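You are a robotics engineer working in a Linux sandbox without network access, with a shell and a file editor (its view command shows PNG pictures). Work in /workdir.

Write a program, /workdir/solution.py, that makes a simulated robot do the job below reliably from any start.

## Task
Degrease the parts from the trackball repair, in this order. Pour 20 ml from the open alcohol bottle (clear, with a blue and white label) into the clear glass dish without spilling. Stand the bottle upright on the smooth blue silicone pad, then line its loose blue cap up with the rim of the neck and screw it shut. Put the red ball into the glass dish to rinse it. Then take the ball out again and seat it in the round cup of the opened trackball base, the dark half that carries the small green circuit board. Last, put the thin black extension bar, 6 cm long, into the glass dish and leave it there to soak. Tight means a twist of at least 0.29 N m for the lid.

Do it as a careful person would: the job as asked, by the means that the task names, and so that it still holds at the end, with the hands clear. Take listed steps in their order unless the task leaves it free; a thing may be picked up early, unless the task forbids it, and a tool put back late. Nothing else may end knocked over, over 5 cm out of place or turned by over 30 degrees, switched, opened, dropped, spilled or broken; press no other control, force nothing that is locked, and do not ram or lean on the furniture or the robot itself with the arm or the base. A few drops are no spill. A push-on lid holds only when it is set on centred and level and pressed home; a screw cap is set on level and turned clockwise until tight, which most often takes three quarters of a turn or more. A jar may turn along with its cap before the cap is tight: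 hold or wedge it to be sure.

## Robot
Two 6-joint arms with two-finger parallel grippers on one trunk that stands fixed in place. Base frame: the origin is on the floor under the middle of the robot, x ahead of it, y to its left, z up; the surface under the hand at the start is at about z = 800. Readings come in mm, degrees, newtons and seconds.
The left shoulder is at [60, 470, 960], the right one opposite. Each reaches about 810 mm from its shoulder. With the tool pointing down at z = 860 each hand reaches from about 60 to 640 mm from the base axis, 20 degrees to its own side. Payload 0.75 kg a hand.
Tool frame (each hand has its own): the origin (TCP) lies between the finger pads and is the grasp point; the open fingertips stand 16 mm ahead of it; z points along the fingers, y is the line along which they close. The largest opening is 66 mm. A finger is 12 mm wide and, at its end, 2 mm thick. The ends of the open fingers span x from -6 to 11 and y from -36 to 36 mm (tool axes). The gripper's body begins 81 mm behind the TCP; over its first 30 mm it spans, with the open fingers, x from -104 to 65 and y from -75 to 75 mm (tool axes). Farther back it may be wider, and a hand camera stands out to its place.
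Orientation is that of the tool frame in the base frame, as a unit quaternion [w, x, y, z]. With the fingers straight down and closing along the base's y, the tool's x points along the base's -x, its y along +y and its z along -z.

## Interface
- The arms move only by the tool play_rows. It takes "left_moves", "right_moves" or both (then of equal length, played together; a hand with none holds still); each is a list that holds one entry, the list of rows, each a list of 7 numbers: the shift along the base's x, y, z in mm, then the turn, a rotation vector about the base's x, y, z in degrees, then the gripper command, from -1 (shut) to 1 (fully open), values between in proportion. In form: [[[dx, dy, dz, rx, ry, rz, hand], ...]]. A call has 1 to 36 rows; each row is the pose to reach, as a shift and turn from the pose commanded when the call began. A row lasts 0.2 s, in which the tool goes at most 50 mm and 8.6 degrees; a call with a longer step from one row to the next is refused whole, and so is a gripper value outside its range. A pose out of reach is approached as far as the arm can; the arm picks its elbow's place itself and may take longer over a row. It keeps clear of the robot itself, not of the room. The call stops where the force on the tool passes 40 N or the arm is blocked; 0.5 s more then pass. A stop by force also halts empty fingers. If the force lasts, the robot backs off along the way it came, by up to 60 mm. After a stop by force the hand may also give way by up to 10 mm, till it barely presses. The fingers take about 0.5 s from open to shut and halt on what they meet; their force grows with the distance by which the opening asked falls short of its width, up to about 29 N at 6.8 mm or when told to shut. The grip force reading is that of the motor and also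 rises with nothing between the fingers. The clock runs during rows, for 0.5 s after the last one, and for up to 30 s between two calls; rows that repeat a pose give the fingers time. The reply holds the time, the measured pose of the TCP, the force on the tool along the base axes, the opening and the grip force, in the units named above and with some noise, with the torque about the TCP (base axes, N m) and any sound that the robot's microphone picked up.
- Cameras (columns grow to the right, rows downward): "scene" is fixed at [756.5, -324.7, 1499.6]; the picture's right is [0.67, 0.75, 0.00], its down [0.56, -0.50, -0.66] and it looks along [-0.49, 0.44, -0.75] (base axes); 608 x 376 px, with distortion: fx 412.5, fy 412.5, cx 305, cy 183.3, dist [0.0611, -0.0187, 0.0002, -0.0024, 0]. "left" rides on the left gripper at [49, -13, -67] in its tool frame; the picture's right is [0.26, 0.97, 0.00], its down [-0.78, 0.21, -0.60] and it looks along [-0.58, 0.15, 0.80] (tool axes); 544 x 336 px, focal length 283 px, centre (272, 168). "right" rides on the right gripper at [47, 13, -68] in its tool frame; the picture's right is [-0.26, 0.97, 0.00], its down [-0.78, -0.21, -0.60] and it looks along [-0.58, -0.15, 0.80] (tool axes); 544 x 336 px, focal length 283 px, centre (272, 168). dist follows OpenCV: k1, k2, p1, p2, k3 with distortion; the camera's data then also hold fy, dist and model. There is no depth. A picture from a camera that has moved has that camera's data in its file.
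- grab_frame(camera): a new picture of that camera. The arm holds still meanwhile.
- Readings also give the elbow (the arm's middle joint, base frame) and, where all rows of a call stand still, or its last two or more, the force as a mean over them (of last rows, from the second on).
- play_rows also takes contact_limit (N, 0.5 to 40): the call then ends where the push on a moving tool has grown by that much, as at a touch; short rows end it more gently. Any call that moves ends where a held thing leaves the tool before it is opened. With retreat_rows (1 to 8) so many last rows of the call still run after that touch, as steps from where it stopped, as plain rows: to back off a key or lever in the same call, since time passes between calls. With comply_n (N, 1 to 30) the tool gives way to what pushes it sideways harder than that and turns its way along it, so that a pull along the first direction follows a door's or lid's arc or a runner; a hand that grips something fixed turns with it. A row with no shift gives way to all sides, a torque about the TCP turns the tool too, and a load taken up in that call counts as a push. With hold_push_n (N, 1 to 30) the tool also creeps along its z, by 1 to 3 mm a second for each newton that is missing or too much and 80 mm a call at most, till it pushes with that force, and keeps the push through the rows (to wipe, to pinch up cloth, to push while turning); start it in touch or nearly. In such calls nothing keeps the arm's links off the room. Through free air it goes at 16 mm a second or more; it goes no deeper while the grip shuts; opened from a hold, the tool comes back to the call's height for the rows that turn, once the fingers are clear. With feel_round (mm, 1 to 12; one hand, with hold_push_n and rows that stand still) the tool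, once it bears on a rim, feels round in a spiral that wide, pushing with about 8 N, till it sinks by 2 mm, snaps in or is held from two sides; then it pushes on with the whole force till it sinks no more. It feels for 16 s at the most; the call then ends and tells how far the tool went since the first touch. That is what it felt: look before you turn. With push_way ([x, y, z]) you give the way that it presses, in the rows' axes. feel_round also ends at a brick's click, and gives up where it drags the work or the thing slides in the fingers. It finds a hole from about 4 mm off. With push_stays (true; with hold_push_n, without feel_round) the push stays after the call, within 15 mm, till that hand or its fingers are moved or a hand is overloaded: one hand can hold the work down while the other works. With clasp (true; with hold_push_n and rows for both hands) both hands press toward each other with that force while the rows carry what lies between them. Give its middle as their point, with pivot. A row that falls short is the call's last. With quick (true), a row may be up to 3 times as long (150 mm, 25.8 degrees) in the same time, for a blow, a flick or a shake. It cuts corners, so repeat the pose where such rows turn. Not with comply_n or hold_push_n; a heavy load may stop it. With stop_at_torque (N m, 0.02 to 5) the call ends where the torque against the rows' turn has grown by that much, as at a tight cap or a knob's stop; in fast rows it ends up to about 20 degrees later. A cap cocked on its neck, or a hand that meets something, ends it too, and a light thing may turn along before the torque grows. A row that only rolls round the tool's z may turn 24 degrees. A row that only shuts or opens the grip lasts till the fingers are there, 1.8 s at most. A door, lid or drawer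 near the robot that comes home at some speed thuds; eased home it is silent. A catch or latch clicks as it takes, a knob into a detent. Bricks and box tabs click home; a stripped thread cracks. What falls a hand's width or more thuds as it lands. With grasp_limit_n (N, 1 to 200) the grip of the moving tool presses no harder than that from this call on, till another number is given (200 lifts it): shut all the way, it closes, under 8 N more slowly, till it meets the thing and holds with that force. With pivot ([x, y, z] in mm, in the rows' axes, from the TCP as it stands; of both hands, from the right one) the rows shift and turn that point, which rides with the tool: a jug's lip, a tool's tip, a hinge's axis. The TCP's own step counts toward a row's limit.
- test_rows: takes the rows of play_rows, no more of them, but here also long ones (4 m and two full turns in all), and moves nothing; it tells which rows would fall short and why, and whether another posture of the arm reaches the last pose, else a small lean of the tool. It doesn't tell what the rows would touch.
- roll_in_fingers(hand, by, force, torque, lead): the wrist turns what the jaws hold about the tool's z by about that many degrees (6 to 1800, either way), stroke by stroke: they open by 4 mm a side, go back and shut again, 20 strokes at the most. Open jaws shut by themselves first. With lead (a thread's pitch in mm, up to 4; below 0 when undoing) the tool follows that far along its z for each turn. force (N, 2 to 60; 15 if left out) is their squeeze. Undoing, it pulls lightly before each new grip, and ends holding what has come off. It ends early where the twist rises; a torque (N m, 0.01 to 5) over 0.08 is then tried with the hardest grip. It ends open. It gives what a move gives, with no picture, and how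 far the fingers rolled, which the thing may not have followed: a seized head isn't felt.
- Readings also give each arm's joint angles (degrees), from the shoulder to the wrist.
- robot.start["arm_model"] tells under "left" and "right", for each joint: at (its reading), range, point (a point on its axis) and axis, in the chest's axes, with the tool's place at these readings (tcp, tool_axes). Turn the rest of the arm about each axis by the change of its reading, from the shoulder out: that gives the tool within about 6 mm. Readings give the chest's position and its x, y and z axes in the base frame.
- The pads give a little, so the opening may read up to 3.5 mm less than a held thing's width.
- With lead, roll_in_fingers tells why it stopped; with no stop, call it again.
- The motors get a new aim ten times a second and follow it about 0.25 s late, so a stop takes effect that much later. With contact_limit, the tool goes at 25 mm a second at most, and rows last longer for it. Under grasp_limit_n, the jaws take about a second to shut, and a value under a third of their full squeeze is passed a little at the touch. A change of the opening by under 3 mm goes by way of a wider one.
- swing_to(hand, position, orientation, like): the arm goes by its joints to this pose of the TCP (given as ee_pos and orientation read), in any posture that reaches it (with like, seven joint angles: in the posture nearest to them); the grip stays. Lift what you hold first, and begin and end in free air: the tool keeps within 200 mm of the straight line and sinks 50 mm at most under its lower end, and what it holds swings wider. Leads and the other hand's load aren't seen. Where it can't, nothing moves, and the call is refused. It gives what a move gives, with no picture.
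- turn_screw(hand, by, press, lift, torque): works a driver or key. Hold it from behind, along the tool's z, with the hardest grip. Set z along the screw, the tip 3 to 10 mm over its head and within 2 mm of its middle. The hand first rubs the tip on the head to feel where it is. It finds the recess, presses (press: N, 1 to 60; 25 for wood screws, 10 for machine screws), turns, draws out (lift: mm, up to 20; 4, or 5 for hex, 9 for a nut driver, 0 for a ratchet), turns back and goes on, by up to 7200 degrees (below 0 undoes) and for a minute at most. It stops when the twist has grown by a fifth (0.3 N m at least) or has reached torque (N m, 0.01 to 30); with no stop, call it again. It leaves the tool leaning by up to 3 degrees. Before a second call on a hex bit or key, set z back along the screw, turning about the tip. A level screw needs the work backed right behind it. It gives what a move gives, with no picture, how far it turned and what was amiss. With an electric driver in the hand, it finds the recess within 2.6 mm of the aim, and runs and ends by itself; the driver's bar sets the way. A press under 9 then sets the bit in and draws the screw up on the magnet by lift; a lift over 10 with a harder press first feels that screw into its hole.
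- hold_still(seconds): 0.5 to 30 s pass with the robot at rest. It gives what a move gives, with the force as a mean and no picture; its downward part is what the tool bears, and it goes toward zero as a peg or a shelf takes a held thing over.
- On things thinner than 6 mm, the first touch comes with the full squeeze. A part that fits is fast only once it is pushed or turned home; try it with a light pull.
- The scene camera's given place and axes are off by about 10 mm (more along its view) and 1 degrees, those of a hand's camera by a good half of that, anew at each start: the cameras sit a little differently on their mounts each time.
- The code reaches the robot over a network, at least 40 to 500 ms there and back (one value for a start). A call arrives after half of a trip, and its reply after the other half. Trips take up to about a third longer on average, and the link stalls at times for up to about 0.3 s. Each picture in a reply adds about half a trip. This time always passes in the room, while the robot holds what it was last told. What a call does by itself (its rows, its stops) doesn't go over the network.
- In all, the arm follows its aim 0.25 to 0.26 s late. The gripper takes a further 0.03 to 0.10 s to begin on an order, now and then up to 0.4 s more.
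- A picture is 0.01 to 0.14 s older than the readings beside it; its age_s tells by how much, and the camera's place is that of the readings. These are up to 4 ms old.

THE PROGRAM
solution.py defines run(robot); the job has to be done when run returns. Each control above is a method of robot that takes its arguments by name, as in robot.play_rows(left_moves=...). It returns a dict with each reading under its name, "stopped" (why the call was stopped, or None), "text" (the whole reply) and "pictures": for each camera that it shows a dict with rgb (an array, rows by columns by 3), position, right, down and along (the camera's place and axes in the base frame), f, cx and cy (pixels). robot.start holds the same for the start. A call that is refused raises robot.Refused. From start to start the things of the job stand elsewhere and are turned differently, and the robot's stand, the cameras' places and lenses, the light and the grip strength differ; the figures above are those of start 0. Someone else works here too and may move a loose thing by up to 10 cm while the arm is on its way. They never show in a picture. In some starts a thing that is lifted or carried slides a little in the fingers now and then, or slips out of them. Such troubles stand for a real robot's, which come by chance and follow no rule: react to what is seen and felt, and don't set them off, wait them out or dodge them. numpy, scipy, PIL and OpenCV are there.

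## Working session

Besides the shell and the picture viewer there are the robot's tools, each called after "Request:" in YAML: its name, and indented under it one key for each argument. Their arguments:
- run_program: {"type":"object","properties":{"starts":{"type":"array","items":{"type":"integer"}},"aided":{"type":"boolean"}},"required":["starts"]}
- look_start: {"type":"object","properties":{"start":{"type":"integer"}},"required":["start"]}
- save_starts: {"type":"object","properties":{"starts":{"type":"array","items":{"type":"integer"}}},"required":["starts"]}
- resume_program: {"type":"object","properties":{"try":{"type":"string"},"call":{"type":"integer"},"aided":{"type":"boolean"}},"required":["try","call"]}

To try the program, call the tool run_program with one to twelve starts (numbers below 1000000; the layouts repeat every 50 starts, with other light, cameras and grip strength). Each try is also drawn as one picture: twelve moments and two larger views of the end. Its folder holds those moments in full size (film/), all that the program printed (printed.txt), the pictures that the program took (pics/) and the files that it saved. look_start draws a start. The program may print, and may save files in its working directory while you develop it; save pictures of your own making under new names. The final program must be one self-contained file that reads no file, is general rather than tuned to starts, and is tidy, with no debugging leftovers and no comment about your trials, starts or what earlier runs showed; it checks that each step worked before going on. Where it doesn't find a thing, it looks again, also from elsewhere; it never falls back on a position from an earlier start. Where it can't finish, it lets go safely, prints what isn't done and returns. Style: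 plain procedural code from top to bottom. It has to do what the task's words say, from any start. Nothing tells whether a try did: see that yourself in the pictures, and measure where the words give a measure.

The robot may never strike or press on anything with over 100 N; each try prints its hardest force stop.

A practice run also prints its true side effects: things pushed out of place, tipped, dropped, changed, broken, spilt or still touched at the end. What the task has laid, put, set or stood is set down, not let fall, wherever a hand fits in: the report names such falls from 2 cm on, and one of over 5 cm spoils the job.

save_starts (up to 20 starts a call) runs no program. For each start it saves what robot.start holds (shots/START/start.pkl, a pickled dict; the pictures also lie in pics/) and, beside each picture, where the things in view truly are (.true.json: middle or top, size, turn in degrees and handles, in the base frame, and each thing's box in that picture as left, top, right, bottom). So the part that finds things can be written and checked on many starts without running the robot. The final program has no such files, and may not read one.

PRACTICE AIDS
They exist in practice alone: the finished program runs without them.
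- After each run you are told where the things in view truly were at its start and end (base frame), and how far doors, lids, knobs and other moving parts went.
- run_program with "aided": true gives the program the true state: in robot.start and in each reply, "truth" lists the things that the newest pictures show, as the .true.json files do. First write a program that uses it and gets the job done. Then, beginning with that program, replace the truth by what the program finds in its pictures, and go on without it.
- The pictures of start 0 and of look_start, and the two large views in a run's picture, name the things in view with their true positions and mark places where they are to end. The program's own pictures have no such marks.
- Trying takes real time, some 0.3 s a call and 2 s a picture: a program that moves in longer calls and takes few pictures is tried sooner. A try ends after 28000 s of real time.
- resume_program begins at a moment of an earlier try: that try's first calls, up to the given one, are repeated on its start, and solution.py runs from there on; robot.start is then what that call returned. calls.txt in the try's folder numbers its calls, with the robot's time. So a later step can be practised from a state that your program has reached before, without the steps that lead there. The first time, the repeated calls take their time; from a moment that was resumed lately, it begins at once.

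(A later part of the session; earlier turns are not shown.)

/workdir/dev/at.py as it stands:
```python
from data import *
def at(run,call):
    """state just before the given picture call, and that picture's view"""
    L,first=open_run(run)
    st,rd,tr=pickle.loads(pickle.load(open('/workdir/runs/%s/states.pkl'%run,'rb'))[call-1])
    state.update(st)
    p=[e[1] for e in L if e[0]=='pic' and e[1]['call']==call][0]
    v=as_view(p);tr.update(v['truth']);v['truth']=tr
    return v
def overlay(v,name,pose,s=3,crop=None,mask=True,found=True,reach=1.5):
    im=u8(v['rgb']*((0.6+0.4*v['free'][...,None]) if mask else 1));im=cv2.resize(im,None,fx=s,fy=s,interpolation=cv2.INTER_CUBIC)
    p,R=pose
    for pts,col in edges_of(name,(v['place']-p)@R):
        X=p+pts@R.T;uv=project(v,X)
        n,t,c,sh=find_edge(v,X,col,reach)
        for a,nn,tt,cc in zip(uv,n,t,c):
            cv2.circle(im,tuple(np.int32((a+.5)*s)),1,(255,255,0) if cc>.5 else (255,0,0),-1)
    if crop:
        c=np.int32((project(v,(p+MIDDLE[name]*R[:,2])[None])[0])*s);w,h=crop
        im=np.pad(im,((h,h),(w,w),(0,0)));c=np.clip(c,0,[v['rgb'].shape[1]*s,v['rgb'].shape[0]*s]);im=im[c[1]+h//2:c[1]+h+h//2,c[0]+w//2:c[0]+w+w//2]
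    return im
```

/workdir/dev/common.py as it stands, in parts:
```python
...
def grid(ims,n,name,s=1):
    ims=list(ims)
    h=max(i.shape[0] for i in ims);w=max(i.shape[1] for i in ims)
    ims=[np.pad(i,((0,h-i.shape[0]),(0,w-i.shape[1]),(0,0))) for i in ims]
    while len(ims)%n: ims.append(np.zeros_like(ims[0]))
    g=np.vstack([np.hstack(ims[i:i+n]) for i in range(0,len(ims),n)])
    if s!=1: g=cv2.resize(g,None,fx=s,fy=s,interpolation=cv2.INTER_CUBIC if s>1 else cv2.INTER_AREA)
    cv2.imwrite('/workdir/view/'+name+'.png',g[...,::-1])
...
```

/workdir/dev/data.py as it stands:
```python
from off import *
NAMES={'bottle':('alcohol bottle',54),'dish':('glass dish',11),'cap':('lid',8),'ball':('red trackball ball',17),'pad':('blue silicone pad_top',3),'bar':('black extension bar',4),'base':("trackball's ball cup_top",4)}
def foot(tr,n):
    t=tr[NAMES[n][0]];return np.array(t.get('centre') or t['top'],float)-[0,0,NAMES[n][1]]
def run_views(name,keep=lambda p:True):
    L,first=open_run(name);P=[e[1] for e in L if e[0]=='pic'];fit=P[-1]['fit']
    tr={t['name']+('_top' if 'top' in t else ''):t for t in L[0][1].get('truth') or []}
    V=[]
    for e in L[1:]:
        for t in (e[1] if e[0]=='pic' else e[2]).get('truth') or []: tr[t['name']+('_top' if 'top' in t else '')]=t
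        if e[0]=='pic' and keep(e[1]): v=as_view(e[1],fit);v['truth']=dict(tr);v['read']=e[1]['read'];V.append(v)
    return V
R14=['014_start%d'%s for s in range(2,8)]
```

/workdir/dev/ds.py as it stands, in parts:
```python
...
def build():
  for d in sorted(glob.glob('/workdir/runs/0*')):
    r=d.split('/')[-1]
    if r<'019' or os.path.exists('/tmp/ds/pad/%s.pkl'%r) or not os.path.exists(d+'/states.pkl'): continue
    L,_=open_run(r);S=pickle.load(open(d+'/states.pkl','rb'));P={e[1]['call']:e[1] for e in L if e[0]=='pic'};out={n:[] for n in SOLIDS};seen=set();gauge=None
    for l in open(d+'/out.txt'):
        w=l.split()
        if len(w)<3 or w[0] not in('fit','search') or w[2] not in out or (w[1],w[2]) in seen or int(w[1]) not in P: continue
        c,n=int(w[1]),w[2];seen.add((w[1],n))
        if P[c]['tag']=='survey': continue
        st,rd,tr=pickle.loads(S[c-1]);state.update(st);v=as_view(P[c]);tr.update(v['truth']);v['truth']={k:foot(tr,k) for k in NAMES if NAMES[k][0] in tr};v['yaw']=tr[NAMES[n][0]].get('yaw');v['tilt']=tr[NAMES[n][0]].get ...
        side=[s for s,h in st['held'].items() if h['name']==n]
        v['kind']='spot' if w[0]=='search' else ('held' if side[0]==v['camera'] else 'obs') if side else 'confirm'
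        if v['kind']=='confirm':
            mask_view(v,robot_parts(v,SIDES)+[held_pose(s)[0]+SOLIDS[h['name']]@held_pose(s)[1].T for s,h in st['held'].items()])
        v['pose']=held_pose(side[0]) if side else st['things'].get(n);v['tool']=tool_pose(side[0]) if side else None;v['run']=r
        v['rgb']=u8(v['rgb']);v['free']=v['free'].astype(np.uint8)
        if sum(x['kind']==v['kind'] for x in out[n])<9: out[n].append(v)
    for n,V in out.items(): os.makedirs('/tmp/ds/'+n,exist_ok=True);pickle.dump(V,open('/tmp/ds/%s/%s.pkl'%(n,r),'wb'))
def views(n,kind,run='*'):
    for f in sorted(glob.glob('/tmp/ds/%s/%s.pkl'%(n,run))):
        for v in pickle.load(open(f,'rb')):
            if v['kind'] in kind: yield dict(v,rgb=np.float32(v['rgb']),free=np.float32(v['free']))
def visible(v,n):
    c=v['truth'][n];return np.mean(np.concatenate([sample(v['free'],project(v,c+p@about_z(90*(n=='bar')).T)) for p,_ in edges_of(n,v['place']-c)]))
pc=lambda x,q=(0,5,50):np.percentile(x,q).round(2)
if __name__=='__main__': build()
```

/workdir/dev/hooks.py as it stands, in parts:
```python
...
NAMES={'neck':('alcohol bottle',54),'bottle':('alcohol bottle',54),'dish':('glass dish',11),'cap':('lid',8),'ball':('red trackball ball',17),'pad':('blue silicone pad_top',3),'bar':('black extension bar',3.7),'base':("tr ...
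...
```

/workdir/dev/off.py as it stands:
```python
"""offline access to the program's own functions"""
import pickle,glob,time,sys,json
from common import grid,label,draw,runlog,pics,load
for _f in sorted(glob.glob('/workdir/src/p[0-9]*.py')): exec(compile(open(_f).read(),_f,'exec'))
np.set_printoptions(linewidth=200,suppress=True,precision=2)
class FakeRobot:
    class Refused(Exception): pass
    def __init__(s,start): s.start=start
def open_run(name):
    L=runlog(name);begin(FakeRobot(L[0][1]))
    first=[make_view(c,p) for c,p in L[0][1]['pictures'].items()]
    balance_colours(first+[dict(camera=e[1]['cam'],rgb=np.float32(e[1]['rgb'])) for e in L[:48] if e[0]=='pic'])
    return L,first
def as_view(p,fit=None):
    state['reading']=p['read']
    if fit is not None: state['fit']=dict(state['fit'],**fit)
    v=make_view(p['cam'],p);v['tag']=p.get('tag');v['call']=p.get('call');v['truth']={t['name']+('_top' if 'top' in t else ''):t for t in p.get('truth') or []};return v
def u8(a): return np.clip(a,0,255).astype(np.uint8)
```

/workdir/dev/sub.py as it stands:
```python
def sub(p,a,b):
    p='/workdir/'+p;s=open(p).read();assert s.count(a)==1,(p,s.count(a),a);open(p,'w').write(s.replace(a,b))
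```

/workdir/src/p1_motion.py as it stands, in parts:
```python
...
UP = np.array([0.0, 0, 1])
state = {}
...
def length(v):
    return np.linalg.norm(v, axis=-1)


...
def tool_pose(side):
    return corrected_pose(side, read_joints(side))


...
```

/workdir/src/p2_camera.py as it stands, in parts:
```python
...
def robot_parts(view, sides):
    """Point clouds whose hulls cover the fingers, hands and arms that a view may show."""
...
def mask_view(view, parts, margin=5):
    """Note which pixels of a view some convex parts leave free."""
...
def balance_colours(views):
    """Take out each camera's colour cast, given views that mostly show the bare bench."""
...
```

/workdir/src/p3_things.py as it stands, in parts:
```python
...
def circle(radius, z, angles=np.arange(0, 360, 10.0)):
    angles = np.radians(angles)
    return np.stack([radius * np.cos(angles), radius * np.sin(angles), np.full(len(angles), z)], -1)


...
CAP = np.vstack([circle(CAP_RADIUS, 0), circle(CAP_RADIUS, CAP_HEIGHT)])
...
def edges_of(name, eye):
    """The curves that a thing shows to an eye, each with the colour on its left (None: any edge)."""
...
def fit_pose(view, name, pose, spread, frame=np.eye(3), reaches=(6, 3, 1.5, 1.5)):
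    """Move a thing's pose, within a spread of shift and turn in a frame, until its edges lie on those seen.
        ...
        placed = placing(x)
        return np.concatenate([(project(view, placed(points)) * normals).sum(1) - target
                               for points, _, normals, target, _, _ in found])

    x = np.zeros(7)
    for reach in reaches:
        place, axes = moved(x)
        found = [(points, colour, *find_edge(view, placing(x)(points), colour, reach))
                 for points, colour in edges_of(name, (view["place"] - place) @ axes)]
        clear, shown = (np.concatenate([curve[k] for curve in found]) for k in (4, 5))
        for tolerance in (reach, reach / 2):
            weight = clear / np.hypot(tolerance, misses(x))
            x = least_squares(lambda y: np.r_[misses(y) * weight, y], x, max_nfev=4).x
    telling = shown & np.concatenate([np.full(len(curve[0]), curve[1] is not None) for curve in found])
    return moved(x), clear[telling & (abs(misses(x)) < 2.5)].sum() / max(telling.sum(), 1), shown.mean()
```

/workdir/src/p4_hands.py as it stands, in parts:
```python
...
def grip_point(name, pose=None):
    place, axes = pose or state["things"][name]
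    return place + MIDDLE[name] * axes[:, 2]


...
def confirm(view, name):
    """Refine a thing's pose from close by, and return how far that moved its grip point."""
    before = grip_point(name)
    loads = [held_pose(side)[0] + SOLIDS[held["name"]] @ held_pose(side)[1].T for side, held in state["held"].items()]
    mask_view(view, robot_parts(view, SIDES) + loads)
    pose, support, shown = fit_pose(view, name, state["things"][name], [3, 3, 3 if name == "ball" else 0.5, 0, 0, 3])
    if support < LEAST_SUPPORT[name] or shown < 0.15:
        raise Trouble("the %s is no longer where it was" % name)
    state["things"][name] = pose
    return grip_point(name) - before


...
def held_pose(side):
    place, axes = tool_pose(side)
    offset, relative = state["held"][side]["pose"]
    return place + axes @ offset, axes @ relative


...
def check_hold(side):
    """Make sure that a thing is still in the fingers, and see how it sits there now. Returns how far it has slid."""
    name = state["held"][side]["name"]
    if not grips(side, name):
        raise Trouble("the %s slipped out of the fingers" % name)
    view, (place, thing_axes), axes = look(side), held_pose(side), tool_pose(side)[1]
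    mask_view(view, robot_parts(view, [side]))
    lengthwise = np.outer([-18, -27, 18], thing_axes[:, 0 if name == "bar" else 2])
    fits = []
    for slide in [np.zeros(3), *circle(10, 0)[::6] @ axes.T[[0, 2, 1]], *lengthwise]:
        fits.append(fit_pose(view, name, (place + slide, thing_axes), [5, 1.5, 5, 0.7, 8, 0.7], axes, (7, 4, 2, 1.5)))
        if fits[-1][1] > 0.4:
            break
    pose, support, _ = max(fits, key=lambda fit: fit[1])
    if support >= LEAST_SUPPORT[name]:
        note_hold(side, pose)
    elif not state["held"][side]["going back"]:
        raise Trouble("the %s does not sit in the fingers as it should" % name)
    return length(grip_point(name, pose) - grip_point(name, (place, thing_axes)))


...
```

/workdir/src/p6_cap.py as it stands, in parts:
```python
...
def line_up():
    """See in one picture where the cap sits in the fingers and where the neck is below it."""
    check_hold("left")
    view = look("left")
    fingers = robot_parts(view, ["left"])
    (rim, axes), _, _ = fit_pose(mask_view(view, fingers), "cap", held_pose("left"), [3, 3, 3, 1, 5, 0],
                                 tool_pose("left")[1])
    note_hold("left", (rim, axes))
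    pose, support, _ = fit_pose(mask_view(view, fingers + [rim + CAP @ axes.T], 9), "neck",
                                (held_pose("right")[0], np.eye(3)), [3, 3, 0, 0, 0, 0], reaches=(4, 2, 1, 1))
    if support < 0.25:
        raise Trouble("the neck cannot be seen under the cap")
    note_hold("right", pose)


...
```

```bash
cd /workdir/dev && python ds.py 2>&1 | tail -4; ls /tmp/ds/pad | wc -l
```

```text
    return _nx.concatenate(arrs, 0, dtype=dtype, casting=casting)
           ~~~~~~~~~~~~~~~^^^^^^^^^^^^^^^^^^^^^^^^^^^^^^^^^^^^^^^
ValueError: need at least one array to concatenate
28
```

```bash
cd /workdir/dev && python - <<'EOF'
from sub import sub
sub('dev/ds.py',"if r<'019' or","if r<'019' or r[:3] in('023','025','026') or")
sub('dev/off.py',"    balance_colours(first+","    if len(first)==3: balance_colours(first+")
sub('dev/ev.py',"            c=v['truth'][n]\n","            c=v['truth'][n]\n            if kind!='spot' and v['pose'] is None: continue\n")
EOF
python ds.py 2>&1 | tail -4; ls /tmp/ds/pad | wc -l; (python ev.py bottle base pad> /tmp/ev_1.txt &  python ev.py dish cap ball bar > /tmp/ev_2.txt; wait); cat /tmp/ev_[12].txt
```

```text
68
bottle spot 469 score [0.21 0.27 0.4 ] sup [0.26 0.38 0.64] vis [1. 1. 1.] wrong [0.05 0.09 0.26] moved [0.9 1.1 0.8] ['027/35:220', '031/113:229', '031/113:125']
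dish spot 365 score [0.78 0.99 1.  ] sup [0.72 0.82 0.94] vis [0.81 1.   1.  ] wrong [0.09 0.13 0.18] moved [0.6 0.6 0.3] ['022/20:405', '021/19:307', '022/19:321']
dish confirm 219 score [1. 1. 1.] sup [0.06 0.61 0.76] vis [0.22 0.29 0.56] wrong [0.13 0.21 0.27] moved [0.6 0.7 0.2] ['019/5:483', '019/5:513', '020/12:271']
cap spot 76 score [0.52 0.72 0.99] sup [0.2  0.38 0.53] vis [1. 1. 1.] wrong [0.03 0.12 0.14] moved [3.5 2.9 0.1] ['024/24:169', '032/132:183', '031/139:225']
cap confirm 145 score [1. 1. 1.] sup [0.64 0.78 0.91] vis [1. 1. 1.] wrong [0.02 0.06 0.13] moved [0.4 0.7 0.3] ['031/106:303', '031/125:176', '031/139:301']
cap held 226 score [1. 1. 1.] sup [0.71 0.88 0.97] vis [0.16 0.22 0.41] wrong [0.56 0.71 0.87] moved [0.7 0.5 0.7] ['024/24:196', '024/25:198', '031/125:194']
ball spot 285 score [0.86 1.   1.  ] sup [0.44 0.74 0.91] vis [1. 1. 1.] wrong [0.02 0.05 0.12] moved [1.5 1.5 0. ] ['031/120:307', '019/8:384', '024/37:395']
ball confirm 273 score [1. 1. 1.] sup [0.7  0.77 0.89] vis [0.91 1.   1.  ] wrong [0.02 0.07 0.27] moved [0.7 1.2 0.3] ['021/4:414', '021/4:372', '031/116:264']
ball held 136 score [1. 1. 1.] sup [0.44 0.6  0.8 ] vis [0.44 0.53 0.64] wrong [0.62 0.92 0.97] moved [0.5 0.9 0.6] ['019/8:332', '019/8:338', '024/26:291']
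bar spot 125 score [0.88 0.9  0.93] sup [0.27 0.36 0.69] vis [1. 1. 1.] wrong [0.26 0.42 0.48] moved [0.8 0.7 0.2] ['021/16:345', '022/2:324', '032/126:361']
bar confirm 133 score [1. 1. 1.] sup [0.44 0.6  0.76] vis [0.72 0.83 1.  ] wrong [0.23 0.36 0.68] moved [1.2 0.7 0.2] ['020/10:296', '020/10:298', '020/12:339']
bar held 127 score [1. 1. 1.] sup [0.38 0.45 0.58] vis [0.28 0.33 0.38] wrong [0.52 0.64 0.71] moved [2.2 1.  1.5] ['021/17:474', '031/116:341', '032/132:361']Traceback (most recent call last):
  File "/workdir/dev/ev.py", line 18, in <module>
    w,ws,wsh=fit_pose(v,n,(p[0]+d,p[1]),*args)
             ~~~~~~~~^^^^^^^^^^^^^^^^^^^^^^^^^
  File "/workdir/src/p3_things.py", line 225, in fit_pose
    found = [(points, colour, *find_edge(view, placing(x)(points), colour, reach))
                               ~~~~~~~~~^^^^^^^^^^^^^^^^^^^^^^^^^^^^^^^^^^^^^^^^^
  File "/workdir/src/p3_things.py", line 184, in find_edge
    normals = unit(np.gradient(pixels, axis=0) + 1e-9)[:, ::-1] * [-1, 1]
                   ~~~~~~~~~~~^^^^^^^^^^^^^^^^
    raise ValueError(
        "Shape of array too small to calculate a numerical gradient, "
        "at least (edge_order + 1) elements are required.")
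ValueError: Shape of array too small to calculate a numerical gradient, at least (edge_order + 1) elements are required.
```

```bash
cd /workdir/dev && python - <<'EOF'
from sub import sub
P='src/p3_things.py'
sub(P,'''                 for points, colour in edges_of(name, (view["place"] - place) @ axes)]''','''                 for points, colour in edges_of(name, (view["place"] - place) @ axes) if len(points) > 2]''')
open('/workdir/'+P,'a').write('''

def best_fit(view, name, pose, shifts, *settings):
    """Like fit_pose, but a poor fit gives way to a clearly better one that starts from one of some shifts."""
    first = best = fit_pose(view, name, pose, *settings)
    for shift in shifts:
        if best[1] > 0.4:
            break
        other = fit_pose(view, name, (pose[0] + shift, pose[1]), *settings)
        if other[1] > max(best[1], first[1] + 0.12, 0.24):
            best = other
    return best
''')
P='src/p4_hands.py'
sub(P,'''    pose, support, shown = fit_pose(view, name, state["things"][name], [3, 3, 3 if name == "ball" else 0.5, 0, 0, 3])
''','''    spread = [3, 3, {"ball": 3, "bottle": 1}.get(name, 0.5), 0, 0, 3]
    pose, support, shown = best_fit(view, name, state["things"][name], circle(4, 0)[::9], spread)
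''')
sub(P,'''    lengthwise = np.outer([-18, -27, 18], thing_axes[:, 0 if name == "bar" else 2])
    fits = []
    for slide in [np.zeros(3), *circle(10, 0)[::6] @ axes.T[[0, 2, 1]], *lengthwise]:
        fits.append(fit_pose(view, name, (place + slide, thing_axes), [5, 1.5, 5, 0.7, 8, 0.7], axes, (7, 4, 2, 1.5)))
        if fits[-1][1] > 0.4:
            break
    pose, support, _ = max(fits, key=lambda fit: fit[1])
''','''    lengthwise = np.outer([-18, -27, 18], thing_axes[:, 0 if name == "bar" else 2])
    slides = np.vstack([circle(10, 0)[::6] @ axes.T[[0, 2, 1]], lengthwise])
    pose, support, _ = best_fit(view, name, (place, thing_axes), slides, [5, 1.5, 5, 0.7, 8, 0.7], axes, (7, 4, 2, 1.5))
''')
sub('src/p6_cap.py','''    pose, support, _ = fit_pose(mask_view(view, fingers + [rim + CAP @ axes.T], 9), "neck",
                                (held_pose("right")[0], np.eye(3)), [3, 3, 0, 0, 0, 0], reaches=(4, 2, 1, 1))
''','''    mask_view(view, fingers + [rim + CAP @ axes.T], 9)
    pose, support, _ = best_fit(view, "neck", (held_pose("right")[0], np.eye(3)), circle(5, 0)[::6],
                                [3, 3, 0, 0, 0, 0], np.eye(3), (4, 2, 1, 1))
''')
EOF
cat > ev2.py <<'EOF'
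"""ev2.py names: as the program does it; true start, start 4 mm off, thing gone"""
from ds import *
rng=np.random.default_rng(0)
def fit(v,n,p):
    if v['kind']=='confirm': return best_fit(v,n,p,circle(4,0)[::9],[3,3,{"ball":3,"bottle":1}.get(n,.5),0,0,3])
    A=v['tool'][1];sl=np.vstack([circle(10,0)[::6]@A.T[[0,2,1]],np.outer([-18,-27,18],p[1][:,0 if n=='bar' else 2])])
    return best_fit(v,n,p,sl,[5,1.5,5,.7,8,.7],A,(7,4,2,1.5))
n,kind=sys.argv[1:3]
o=[];tags=[]
for v in views(n,[kind],sys.argv[3]):
    p=v['pose'];c=v['truth'][n]
    if p is None or length(grip_point(n,p)-c-NAMES[n][1]*UP)>16: continue
    q,sup,sh=fit(v,n,p)
    d=circle(5,0,[rng.uniform(0,360)])[0] if kind=='confirm' else p[1][:,2]*rng.uniform(5,28)
    w,ws,_=fit(v,n,(q[0]+d,q[1]))
    g,gs,gsh=fit(v,n,(p[0]+circle(rng.uniform(25,70),0,[rng.uniform(0,360)])[0],p[1])) if kind=='confirm' else (q,0,0)
    o.append([sup,length(w[0]-q[0]),ws,gs*(length(g[0]-q[0])>6)*(gsh>.15),length(q[0]-p[0])]);tags.append('%s:%d'%(v['run'].replace('_start','/'),v['call']))
o=np.array(o);print(n,kind,len(o),'sup',pc(o[:,0],(0,1,5,50)),[tags[k] for k in o[:,0].argsort()[:4]],'\n off start: miss',pc(o[:,1],(50,90,98,100)),'their sup',o[o[:,1]>3,2].round(2),'gone',pc(o[:,3],(80,90,98,100)),'moved',pc(o[:,4],(50,98,100)))
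EOF
(python ev2.py bottle confirm '0[23][1278]*' > /tmp/ev_1.txt &  python ev2.py bottle held '0[23][1278]*' > /tmp/ev_2.txt; wait); cat /tmp/ev_[12].txt; python - <<'EOF'
from at import *
import off
for r,cs in (('032_start118',(216,281)),):
  for c in cs:
    v=at(r,c);rim,axes=held_pose('left');mask_view(v,robot_parts(v,['left'])+[rim+CAP@axes.T],9)
    p,s,_=best_fit(v,"neck",(held_pose("right")[0],np.eye(3)),circle(5,0)[::6],[3,3,0,0,0,0],np.eye(3),(4,2,1,1))
    print(c,s,p[0]-foot(v['truth'],'bottle'),rim-foot(v['truth'],'cap'))
for c,n in ((80,'dish'),(156,'bottle'),(65,'bottle')):
    v=at('032_start139',c);print(c,n,best_fit(v,n,state['things'][n],circle(4,0)[::9],[3,3,1,0,0,3])[1:])
for c in (71,90,91,129):
    v=at('032_start139',c);off.look=lambda s:v;print(c,check_hold('right'),held_pose('right')[0]-foot(v['truth'],'bottle'))
EOF
```

```text
bottle confirm 421 sup [0.24 0.31 0.36 0.53] ['027/33:92', '021/15:62', '021/15:64', '028/79:174'] 
 off start: miss [0.14 0.95 2.44 8.76] their sup [0.17 0.43 0.43 0.41] gone [0.07 0.13 0.24 0.39] moved [0.99 3.59 4.36]
bottle held 329 sup [0.13 0.24 0.3  0.5 ] ['027/29:71', '027/29:74', '028/79:71', '027/29:77'] 
 off start: miss [ 0.11  0.78 17.28 27.33] their sup [0.48 0.46 0.4  0.31 0.33 0.   0.06 0.1  0.35 0.21 0.21 0.23 0.27 0.3  0.25 0.42] gone [0. 0. 0. 0.] moved [1.18 3.99 5.76]
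216 0.9310344827586207 [ 0.79 -2.92 -1.49] [ 0.75 -1.77 -1.87]
281 0.9696969696969697 [ 0.77 -2.7  -1.43] [ 0.15 -1.77 -1.43]
80 dish (np.float64(0.7708333333333334), np.float64(0.6666666666666666))
156 bottle (np.float64(0.34075990216485386), np.float64(0.6264367816091954))
65 bottle (np.float64(0.39655172413793105), np.float64(0.6342857142857142))
71 0.9735494183943049 [ 2.46  0.17 -0.89]
90 0.804374807534594 [ 2.54  1.34 -1.42]
91 21.59252801750644 [ 2.27  1.21 -1.75]
129 0.5570219330486766 [ 3.38  0.9  -0.85]
```

```bash
cd /workdir/dev && grep -h 'fit 7[147] bottle' ../runs/027_start29/out.txt | cut -c1-120 | grep -v 'sup 0.0' | head -12; python - <<'EOF'
from at import *
ims=[]
for run,c in (('027_start29',71),('028_start79',71),('032_start139',71),('022_start20',77)):
    v=at(run,c);mask_view(v,robot_parts(v,['right']));pose,s,_=fit_pose(v,'bottle',held_pose('right'),[5,1.5,5,.7,8,.7],tool_pose('right')[1],(7,4,2,1.5));print(s)
    ims.append(cv2.resize(overlay(v,'bottle',pose,2,crop=None,mask=False)[:,220:860],None,fx=1,fy=1))
grid(ims,2,'a')
EOF
```

```text
  fit 71 bottle r [282.8 3.2 878.9] moved [-0.8 1.2 -0.0] tilt 2.9 sup 0.15 vis 0.44 err [2.8 0.2 -0.1] T 1
  fit 71 bottle r [282.3 0.6 879.5] moved [-1.3 8.6 1.2] tilt 2.4 sup 0.10 vis 0.45 err [2.3 -2.4 0.5] T 1
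  fit 71 bottle r [283.1 2.1 894.2] moved [-0.5 -0.1 -2.8] tilt 1.6 sup 0.10 vis 0.44 err [3.1 -0.9 15.2] T 1
  fit 74 bottle r [280.2 2.3 894.0] moved [-1.1 0.5 -0.1] tilt 1.1 sup 0.22 vis 0.45 err [2.2 -0.7 -0.0] T 0
  fit 74 bottle r [280.2 2.8 894.0] moved [-1.2 -9.0 -0.9] tilt 1.8 sup 0.22 vis 0.44 err [2.2 -0.2 -0.0] T 0
  fit 74 bottle r [280.2 2.1 893.9] moved [-1.0 10.3 0.6] tilt 0.8 sup 0.22 vis 0.45 err [2.2 -0.9 -0.1] T 0
  fit 77 bottle r [279.4 3.2 896.7] moved [-1.0 0.6 0.3] tilt 0.5 sup 0.26 vis 0.45 err [2.4 -0.8 -0.3] T 0
  fit 77 bottle r [279.4 3.1 896.3] moved [-1.0 4.8 9.0] tilt 0.4 sup 0.20 vis 0.44 err [2.4 -0.9 -0.7] T 0
  fit 77 bottle r [279.4 3.3 896.7] moved [-1.2 -9.2 -0.6] tilt 0.7 sup 0.20 vis 0.45 err [2.4 -0.7 -0.3] T 0
  fit 77 bottle r [279.4 3.2 896.7] moved [-0.8 10.6 1.2] tilt 0.6 sup 0.23 vis 0.45 err [2.4 -0.8 -0.3] T 0
0.30110974933790124
0.2978723404255319
0.4313184950086806
0.3125
```

View /workdir/view/a.png

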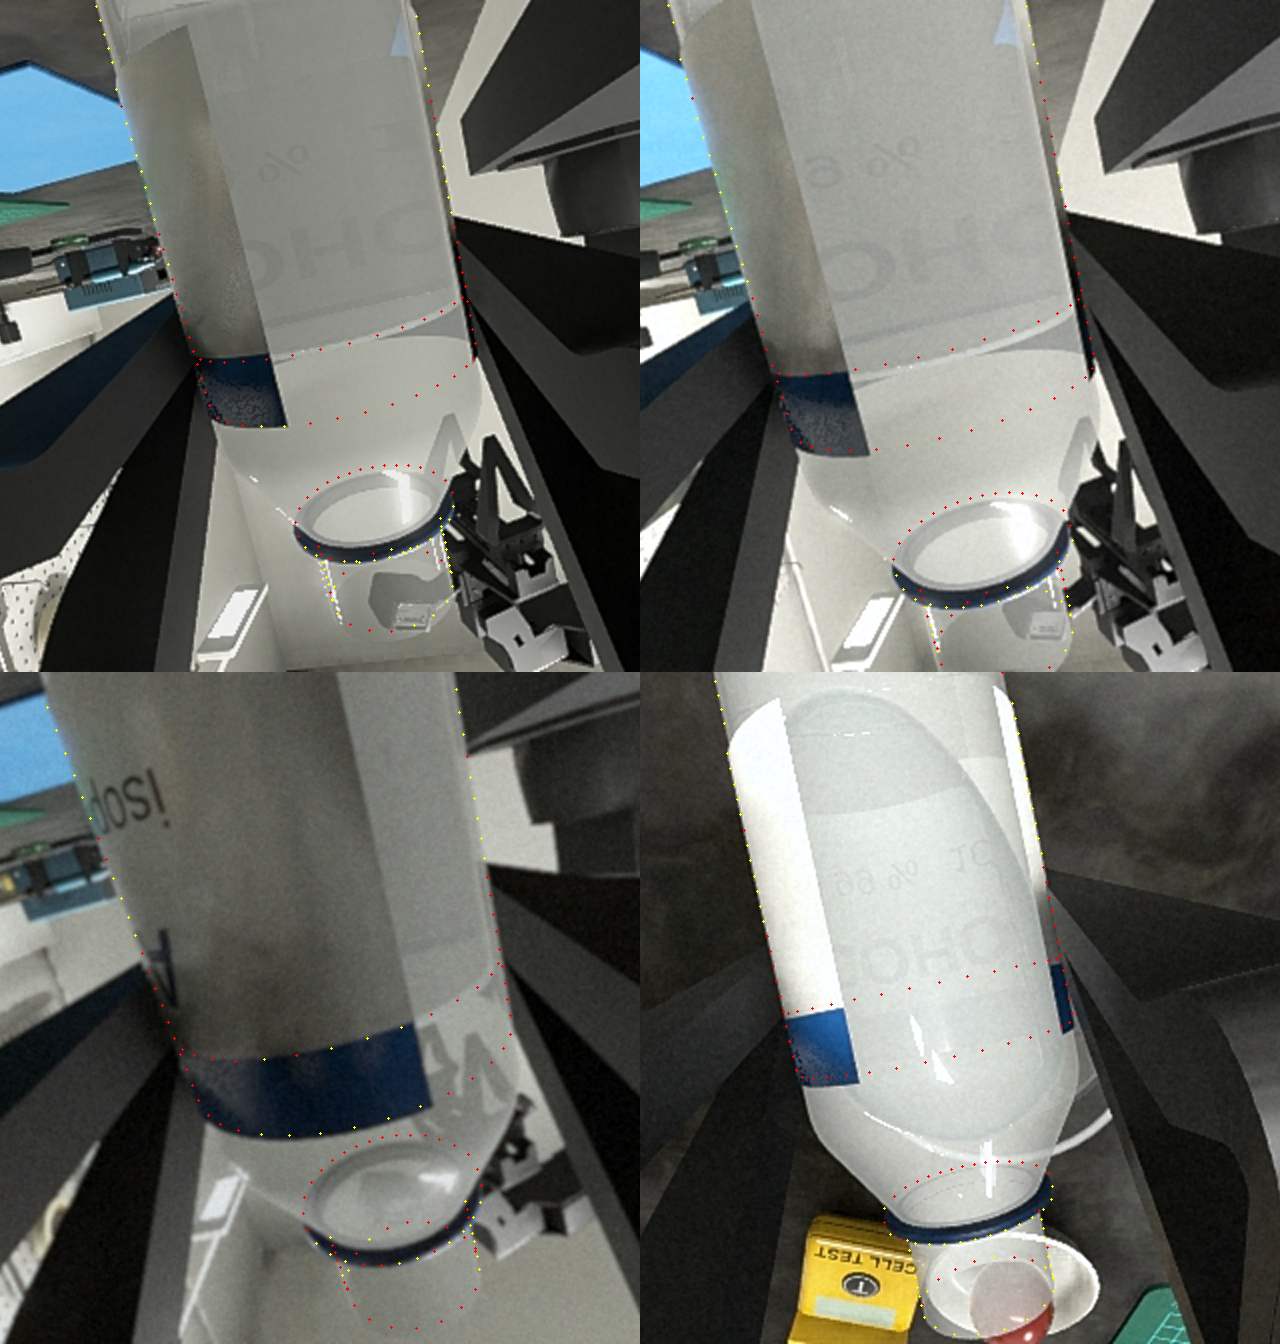

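```bash
cd /workdir; ls; ls dev; wc -l src/*.py; cat dev/mk.sh; cat dev/hooks.py
```

```text
__pycache__
dev
pics
runs
shots
solution.py
src
start0
view
at.py
ba0.py
ba1.py
bar.py
capst.py
common.py
cp.py
data.py
det.py
dishds.py
dl.py
ds.py
e1.py
e10.py
e11.py
e2.py
e3.py
e4.py
e5.py
e6.py
e7.py
e8.py
e9.py
ev.py
ev2.py
fm.py
fm2.py
fm3.py
fm4.py
forces.py
fr0.py
fs.py
hooks.py
kin0.py
lay.py
lay2.py
lay3.py
lay4.py
lev.py
lev2.py
lib0.py
lib1.py
lib2.py
lv.sh
mk.sh
moved.py
mv.py
obs.py
off.py
out.sh
pours.py
s.py
sh.py
slip.py
slipper.py
sub.py
t.py
t2.py
t_b.py
t_bar.py
t_bar2.py
t_d.py
tr.py
v.sh
vol.py
wb.py
  328 src/p1_motion.py
  220 src/p2_camera.py
  244 src/p3_things.py
  265 src/p4_hands.py
  249 src/p5_pour.py
  146 src/p6_cap.py
  226 src/p7_parts.py
 1678 total
#!/bin/bash
cd /workdir; cat src/p[0-9]*.py dev/hooks.py ${1:+dev/$1} > solution.py; python3 -m py_compile solution.py

# ======================= development hooks =======================
import pickle, time, traceback
LOG=[];OUT=open('out.txt','w')
def say(*a): print(*a,file=OUT,flush=True)
def f(v,fm='%.1f'): return '['+' '.join(fm%x for x in np.ravel(v))+']'
_order=order
import copy,os
STATES={}
def order(name,**kw):
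    STATES[NCALL[0]]=pickle.dumps(({k:v for k,v in state.items() if k not in('robot','reading','views','map')},{k:v for k,v in state['reading'].items() if k not in('pictures','truth','text')},TRUTH))
    r=_order(name,**kw)
    if r.get('truth'):
        for t in r['truth']: TRUTH[t['name']+('_top' if 'top' in t else '')]=t
    NCALL[0]+=1
    if name=='grab_frame':
        cam=kw['camera'];p=dict(r['pictures'][cam]);p.update(cam=cam,tag=TAG[0],truth=r.get('truth'),call=NCALL[0],
            read={k:v for k,v in state['reading'].items() if k not in('pictures','truth','text')},fit={s:v.copy() for s,v in state['fit'].items()})
        LOG.append(('pic',p))
    else: LOG.append((name,kw,{k:v for k,v in r.items() if k!='pictures'}))
    extra={k:v for k,v in r.items() if not (k.startswith(('left_','right_','chest')) or 'joints allow' in k or k in('stopped','text','truth','pictures','time_s','taken','stops so far'))}
    if r['stopped'] or extra: say('  !!',NCALL[0],name,r['stopped'] or '',extra)
    return r
TRUTH={};TAG=[''];NCALL=[0]
def snap(cam,tag=''):
    TAG[0]=tag;order('grab_frame',camera=cam);TAG[0]=''
def tc(n): t=TRUTH[n];return np.array(t.get('centre') or t['top'],float)
def tell(*names):
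    for n in names: say('  T',NCALL[0],state['reading']['time_s'],{k:v for k,v in TRUTH.get(n,{}).items() if k not in('size','box')})
def where(side,p=None,R=None,tag=''):
    a,B=tool_pose(side);q=read_joints(side)
    say('  @',NCALL[0],tag,side,f(a),*(['err',f(a-p),f(turn_between(R,B))] if p is not None else []),'q',f(q,'%.0f'),'lag',f(joints_near(side,*state['aim'][side],q)-q,'%.2f'),'F',f(state['reading'][side+'_wrist_force']),'M',f(state['reading'][side+'_wrist_torque'],'%.2f'),'gap',gap(side))
CAL0={'left':np.array([0.57, -0.22, 0.38, -1.81, -0.92, -2.65, -1.29, 1.41, 0.75, -5.6, -2.3, -9.17, -0.08, -0.21, -0.0]),
 'right':np.array([-1.03, -0.61, 0.71, 3.33, -1.79, 1.77, -2.62, -1.5, 2.23, 1.57, 7.61, 2.64, -0.11, -0.51, 0.03])}
_run=globals().get('run')
def run(robot):
    LOG.append(('start',robot.start))
    for t in robot.start.get('truth') or []: TRUTH[t['name']+('_top' if 'top' in t else '')]=t
    try:
        if 'exp' in globals(): begin(robot);exp(robot)
        else: _run(robot)
    except Exception: say(traceback.format_exc());print('EXCEPTION',traceback.format_exc()[-200:])
    finally: pickle.dump(LOG,open('log.pkl','wb'));pickle.dump(STATES,open('states.pkl','wb'))
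def go(side,p,R,speed=35,spin=7,n=0,tag='',**kw):
    p=np.array(p,float);move(side,[(p,R)],speed,spin,**kw);where(side,p,R,tag)
    if n: settle(side,p,R,n);where(side,p,R,'  settled')
def restore(runname,call):
    st,rd,tr=pickle.loads(pickle.load(open('/workdir/runs/%s/states.pkl'%runname,'rb'))[call])
    state.update(st);TRUTH.update(tr);NCALL[0]=call
    if 'time_s' not in state['reading']: state['reading']=rd

_fit=fit_pose
NAMES={'neck':('alcohol bottle',54),'bottle':('alcohol bottle',54),'dish':('glass dish',11),'cap':('lid',8),'ball':('red trackball ball',17),'pad':('blue silicone pad_top',3),'bar':('black extension bar',3.7),'base':("trackball's ball cup_top",4)}
def fit_pose(views,name,pose,*a,**k):
    r=_fit(views,name,pose,*a,**k);p,R=r[0];n,h=NAMES[name];c=p+h*R[:,2]
    say('  fit',NCALL[0],name,views['camera'][0],f(c),'moved',f(c-pose[0]-h*pose[1][:,2]),'tilt %.1f'%np.degrees(np.arccos(min(R[2,2],1))),'sup %.2f vis %.2f'%r[1:],*(['err',f(c-tc(n)),'T',TRUTH[n].get('tilt')] if n in TRUTH else []))
    return r
_search=search
def search(views,name,*a):
    r=_search(views,name,*a);say('  search',NCALL[0],name,len(views),' '.join('%.2f%s'%(s,f(p[0][:2],'%.0f')) for s,p in r));return r
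_best=best_plan
def best_plan(*a,**k):
    r=_best(*a,**k)
    if r[1]<COMFORT: say('  room %.1f'%r[1],r[0] and r[0][0],traceback.extract_stack()[-2].name,traceback.extract_stack()[-3].name)
    return r
def _wrap(name,show=lambda r:r):
    g=globals()[name]
    def w(*a,**k):
        say('>',NCALL[0],state['reading']['time_s'],name,*[x for x in a if isinstance(x,str)]);old=TAG[0];TAG[0]=name
        try: r=g(*a,**k)
        except Trouble as t: say('  TROUBLE',NCALL[0],name,t);raise
        finally: TAG[0]=old
        o=show(r)
        if o is not None: say('<',name,o)
        return r
    globals()[name]=w
def _t(*ns): return ' '.join('%s%s/%s/%s'%(n,f(tc(NAMES[n][0]),'%.0f'),TRUTH[NAMES[n][0]].get('tilt'),TRUTH[NAMES[n][0]].get('yaw')) for n in ns if NAMES[n][0] in TRUTH)
for _n in 'survey pour measure_fill take_bottle tip_out stand_bottle stand_on_pad screw_cap take_cap steady_bottle cap_on_bottle rinse_ball seat_ball soak_bar put_back clear_hands carry hand_over'.split(): _wrap(_n)
_df=dish_fill
def dish_fill(d):
    TAG[0]='dish_fill';r=_df(d);say('  level',NCALL[0],state['reading']['time_s'],'%.1f at %.2f'%(r,bottle_now()[2]));return r
_wrap('watch_tilt',lambda r:'%.2f kin %.2f'%(bottle_now()[2],np.degrees(np.arccos((tool_pose('right')[1]@state['held']['right']['from'][1].T)[2,2]))));_wrap('set_cap_on',lambda r:_t('cap','bottle'));_wrap('screw_stroke',lambda r:'%s %s %s %s'%(r,state['turned'],_t('cap','bottle'),f([e[2]['left_wrist_torque'][2] for e in LOG[-45:] if e[0]=='play_rows'],'%.2f')))
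_grasp=grasp
def grasp(side,name,p,R):
    say('> grasp',side,name,'lean %.0f swing %.0f'%(np.degrees(np.arccos(-R[2,2])),heading_of(np.cross(R[:,1],UP))-bearing(side,p)));TAG[0]='grasp'
    try: _grasp(side,name,p,R)
    finally: where(side,p,R);say('   ',_t(name))
_release=release
def release(side):
    n=state['held'][side]['name'];where(side);a=_t(n);_release(side);say('< release',a,'->',_t(n))
```

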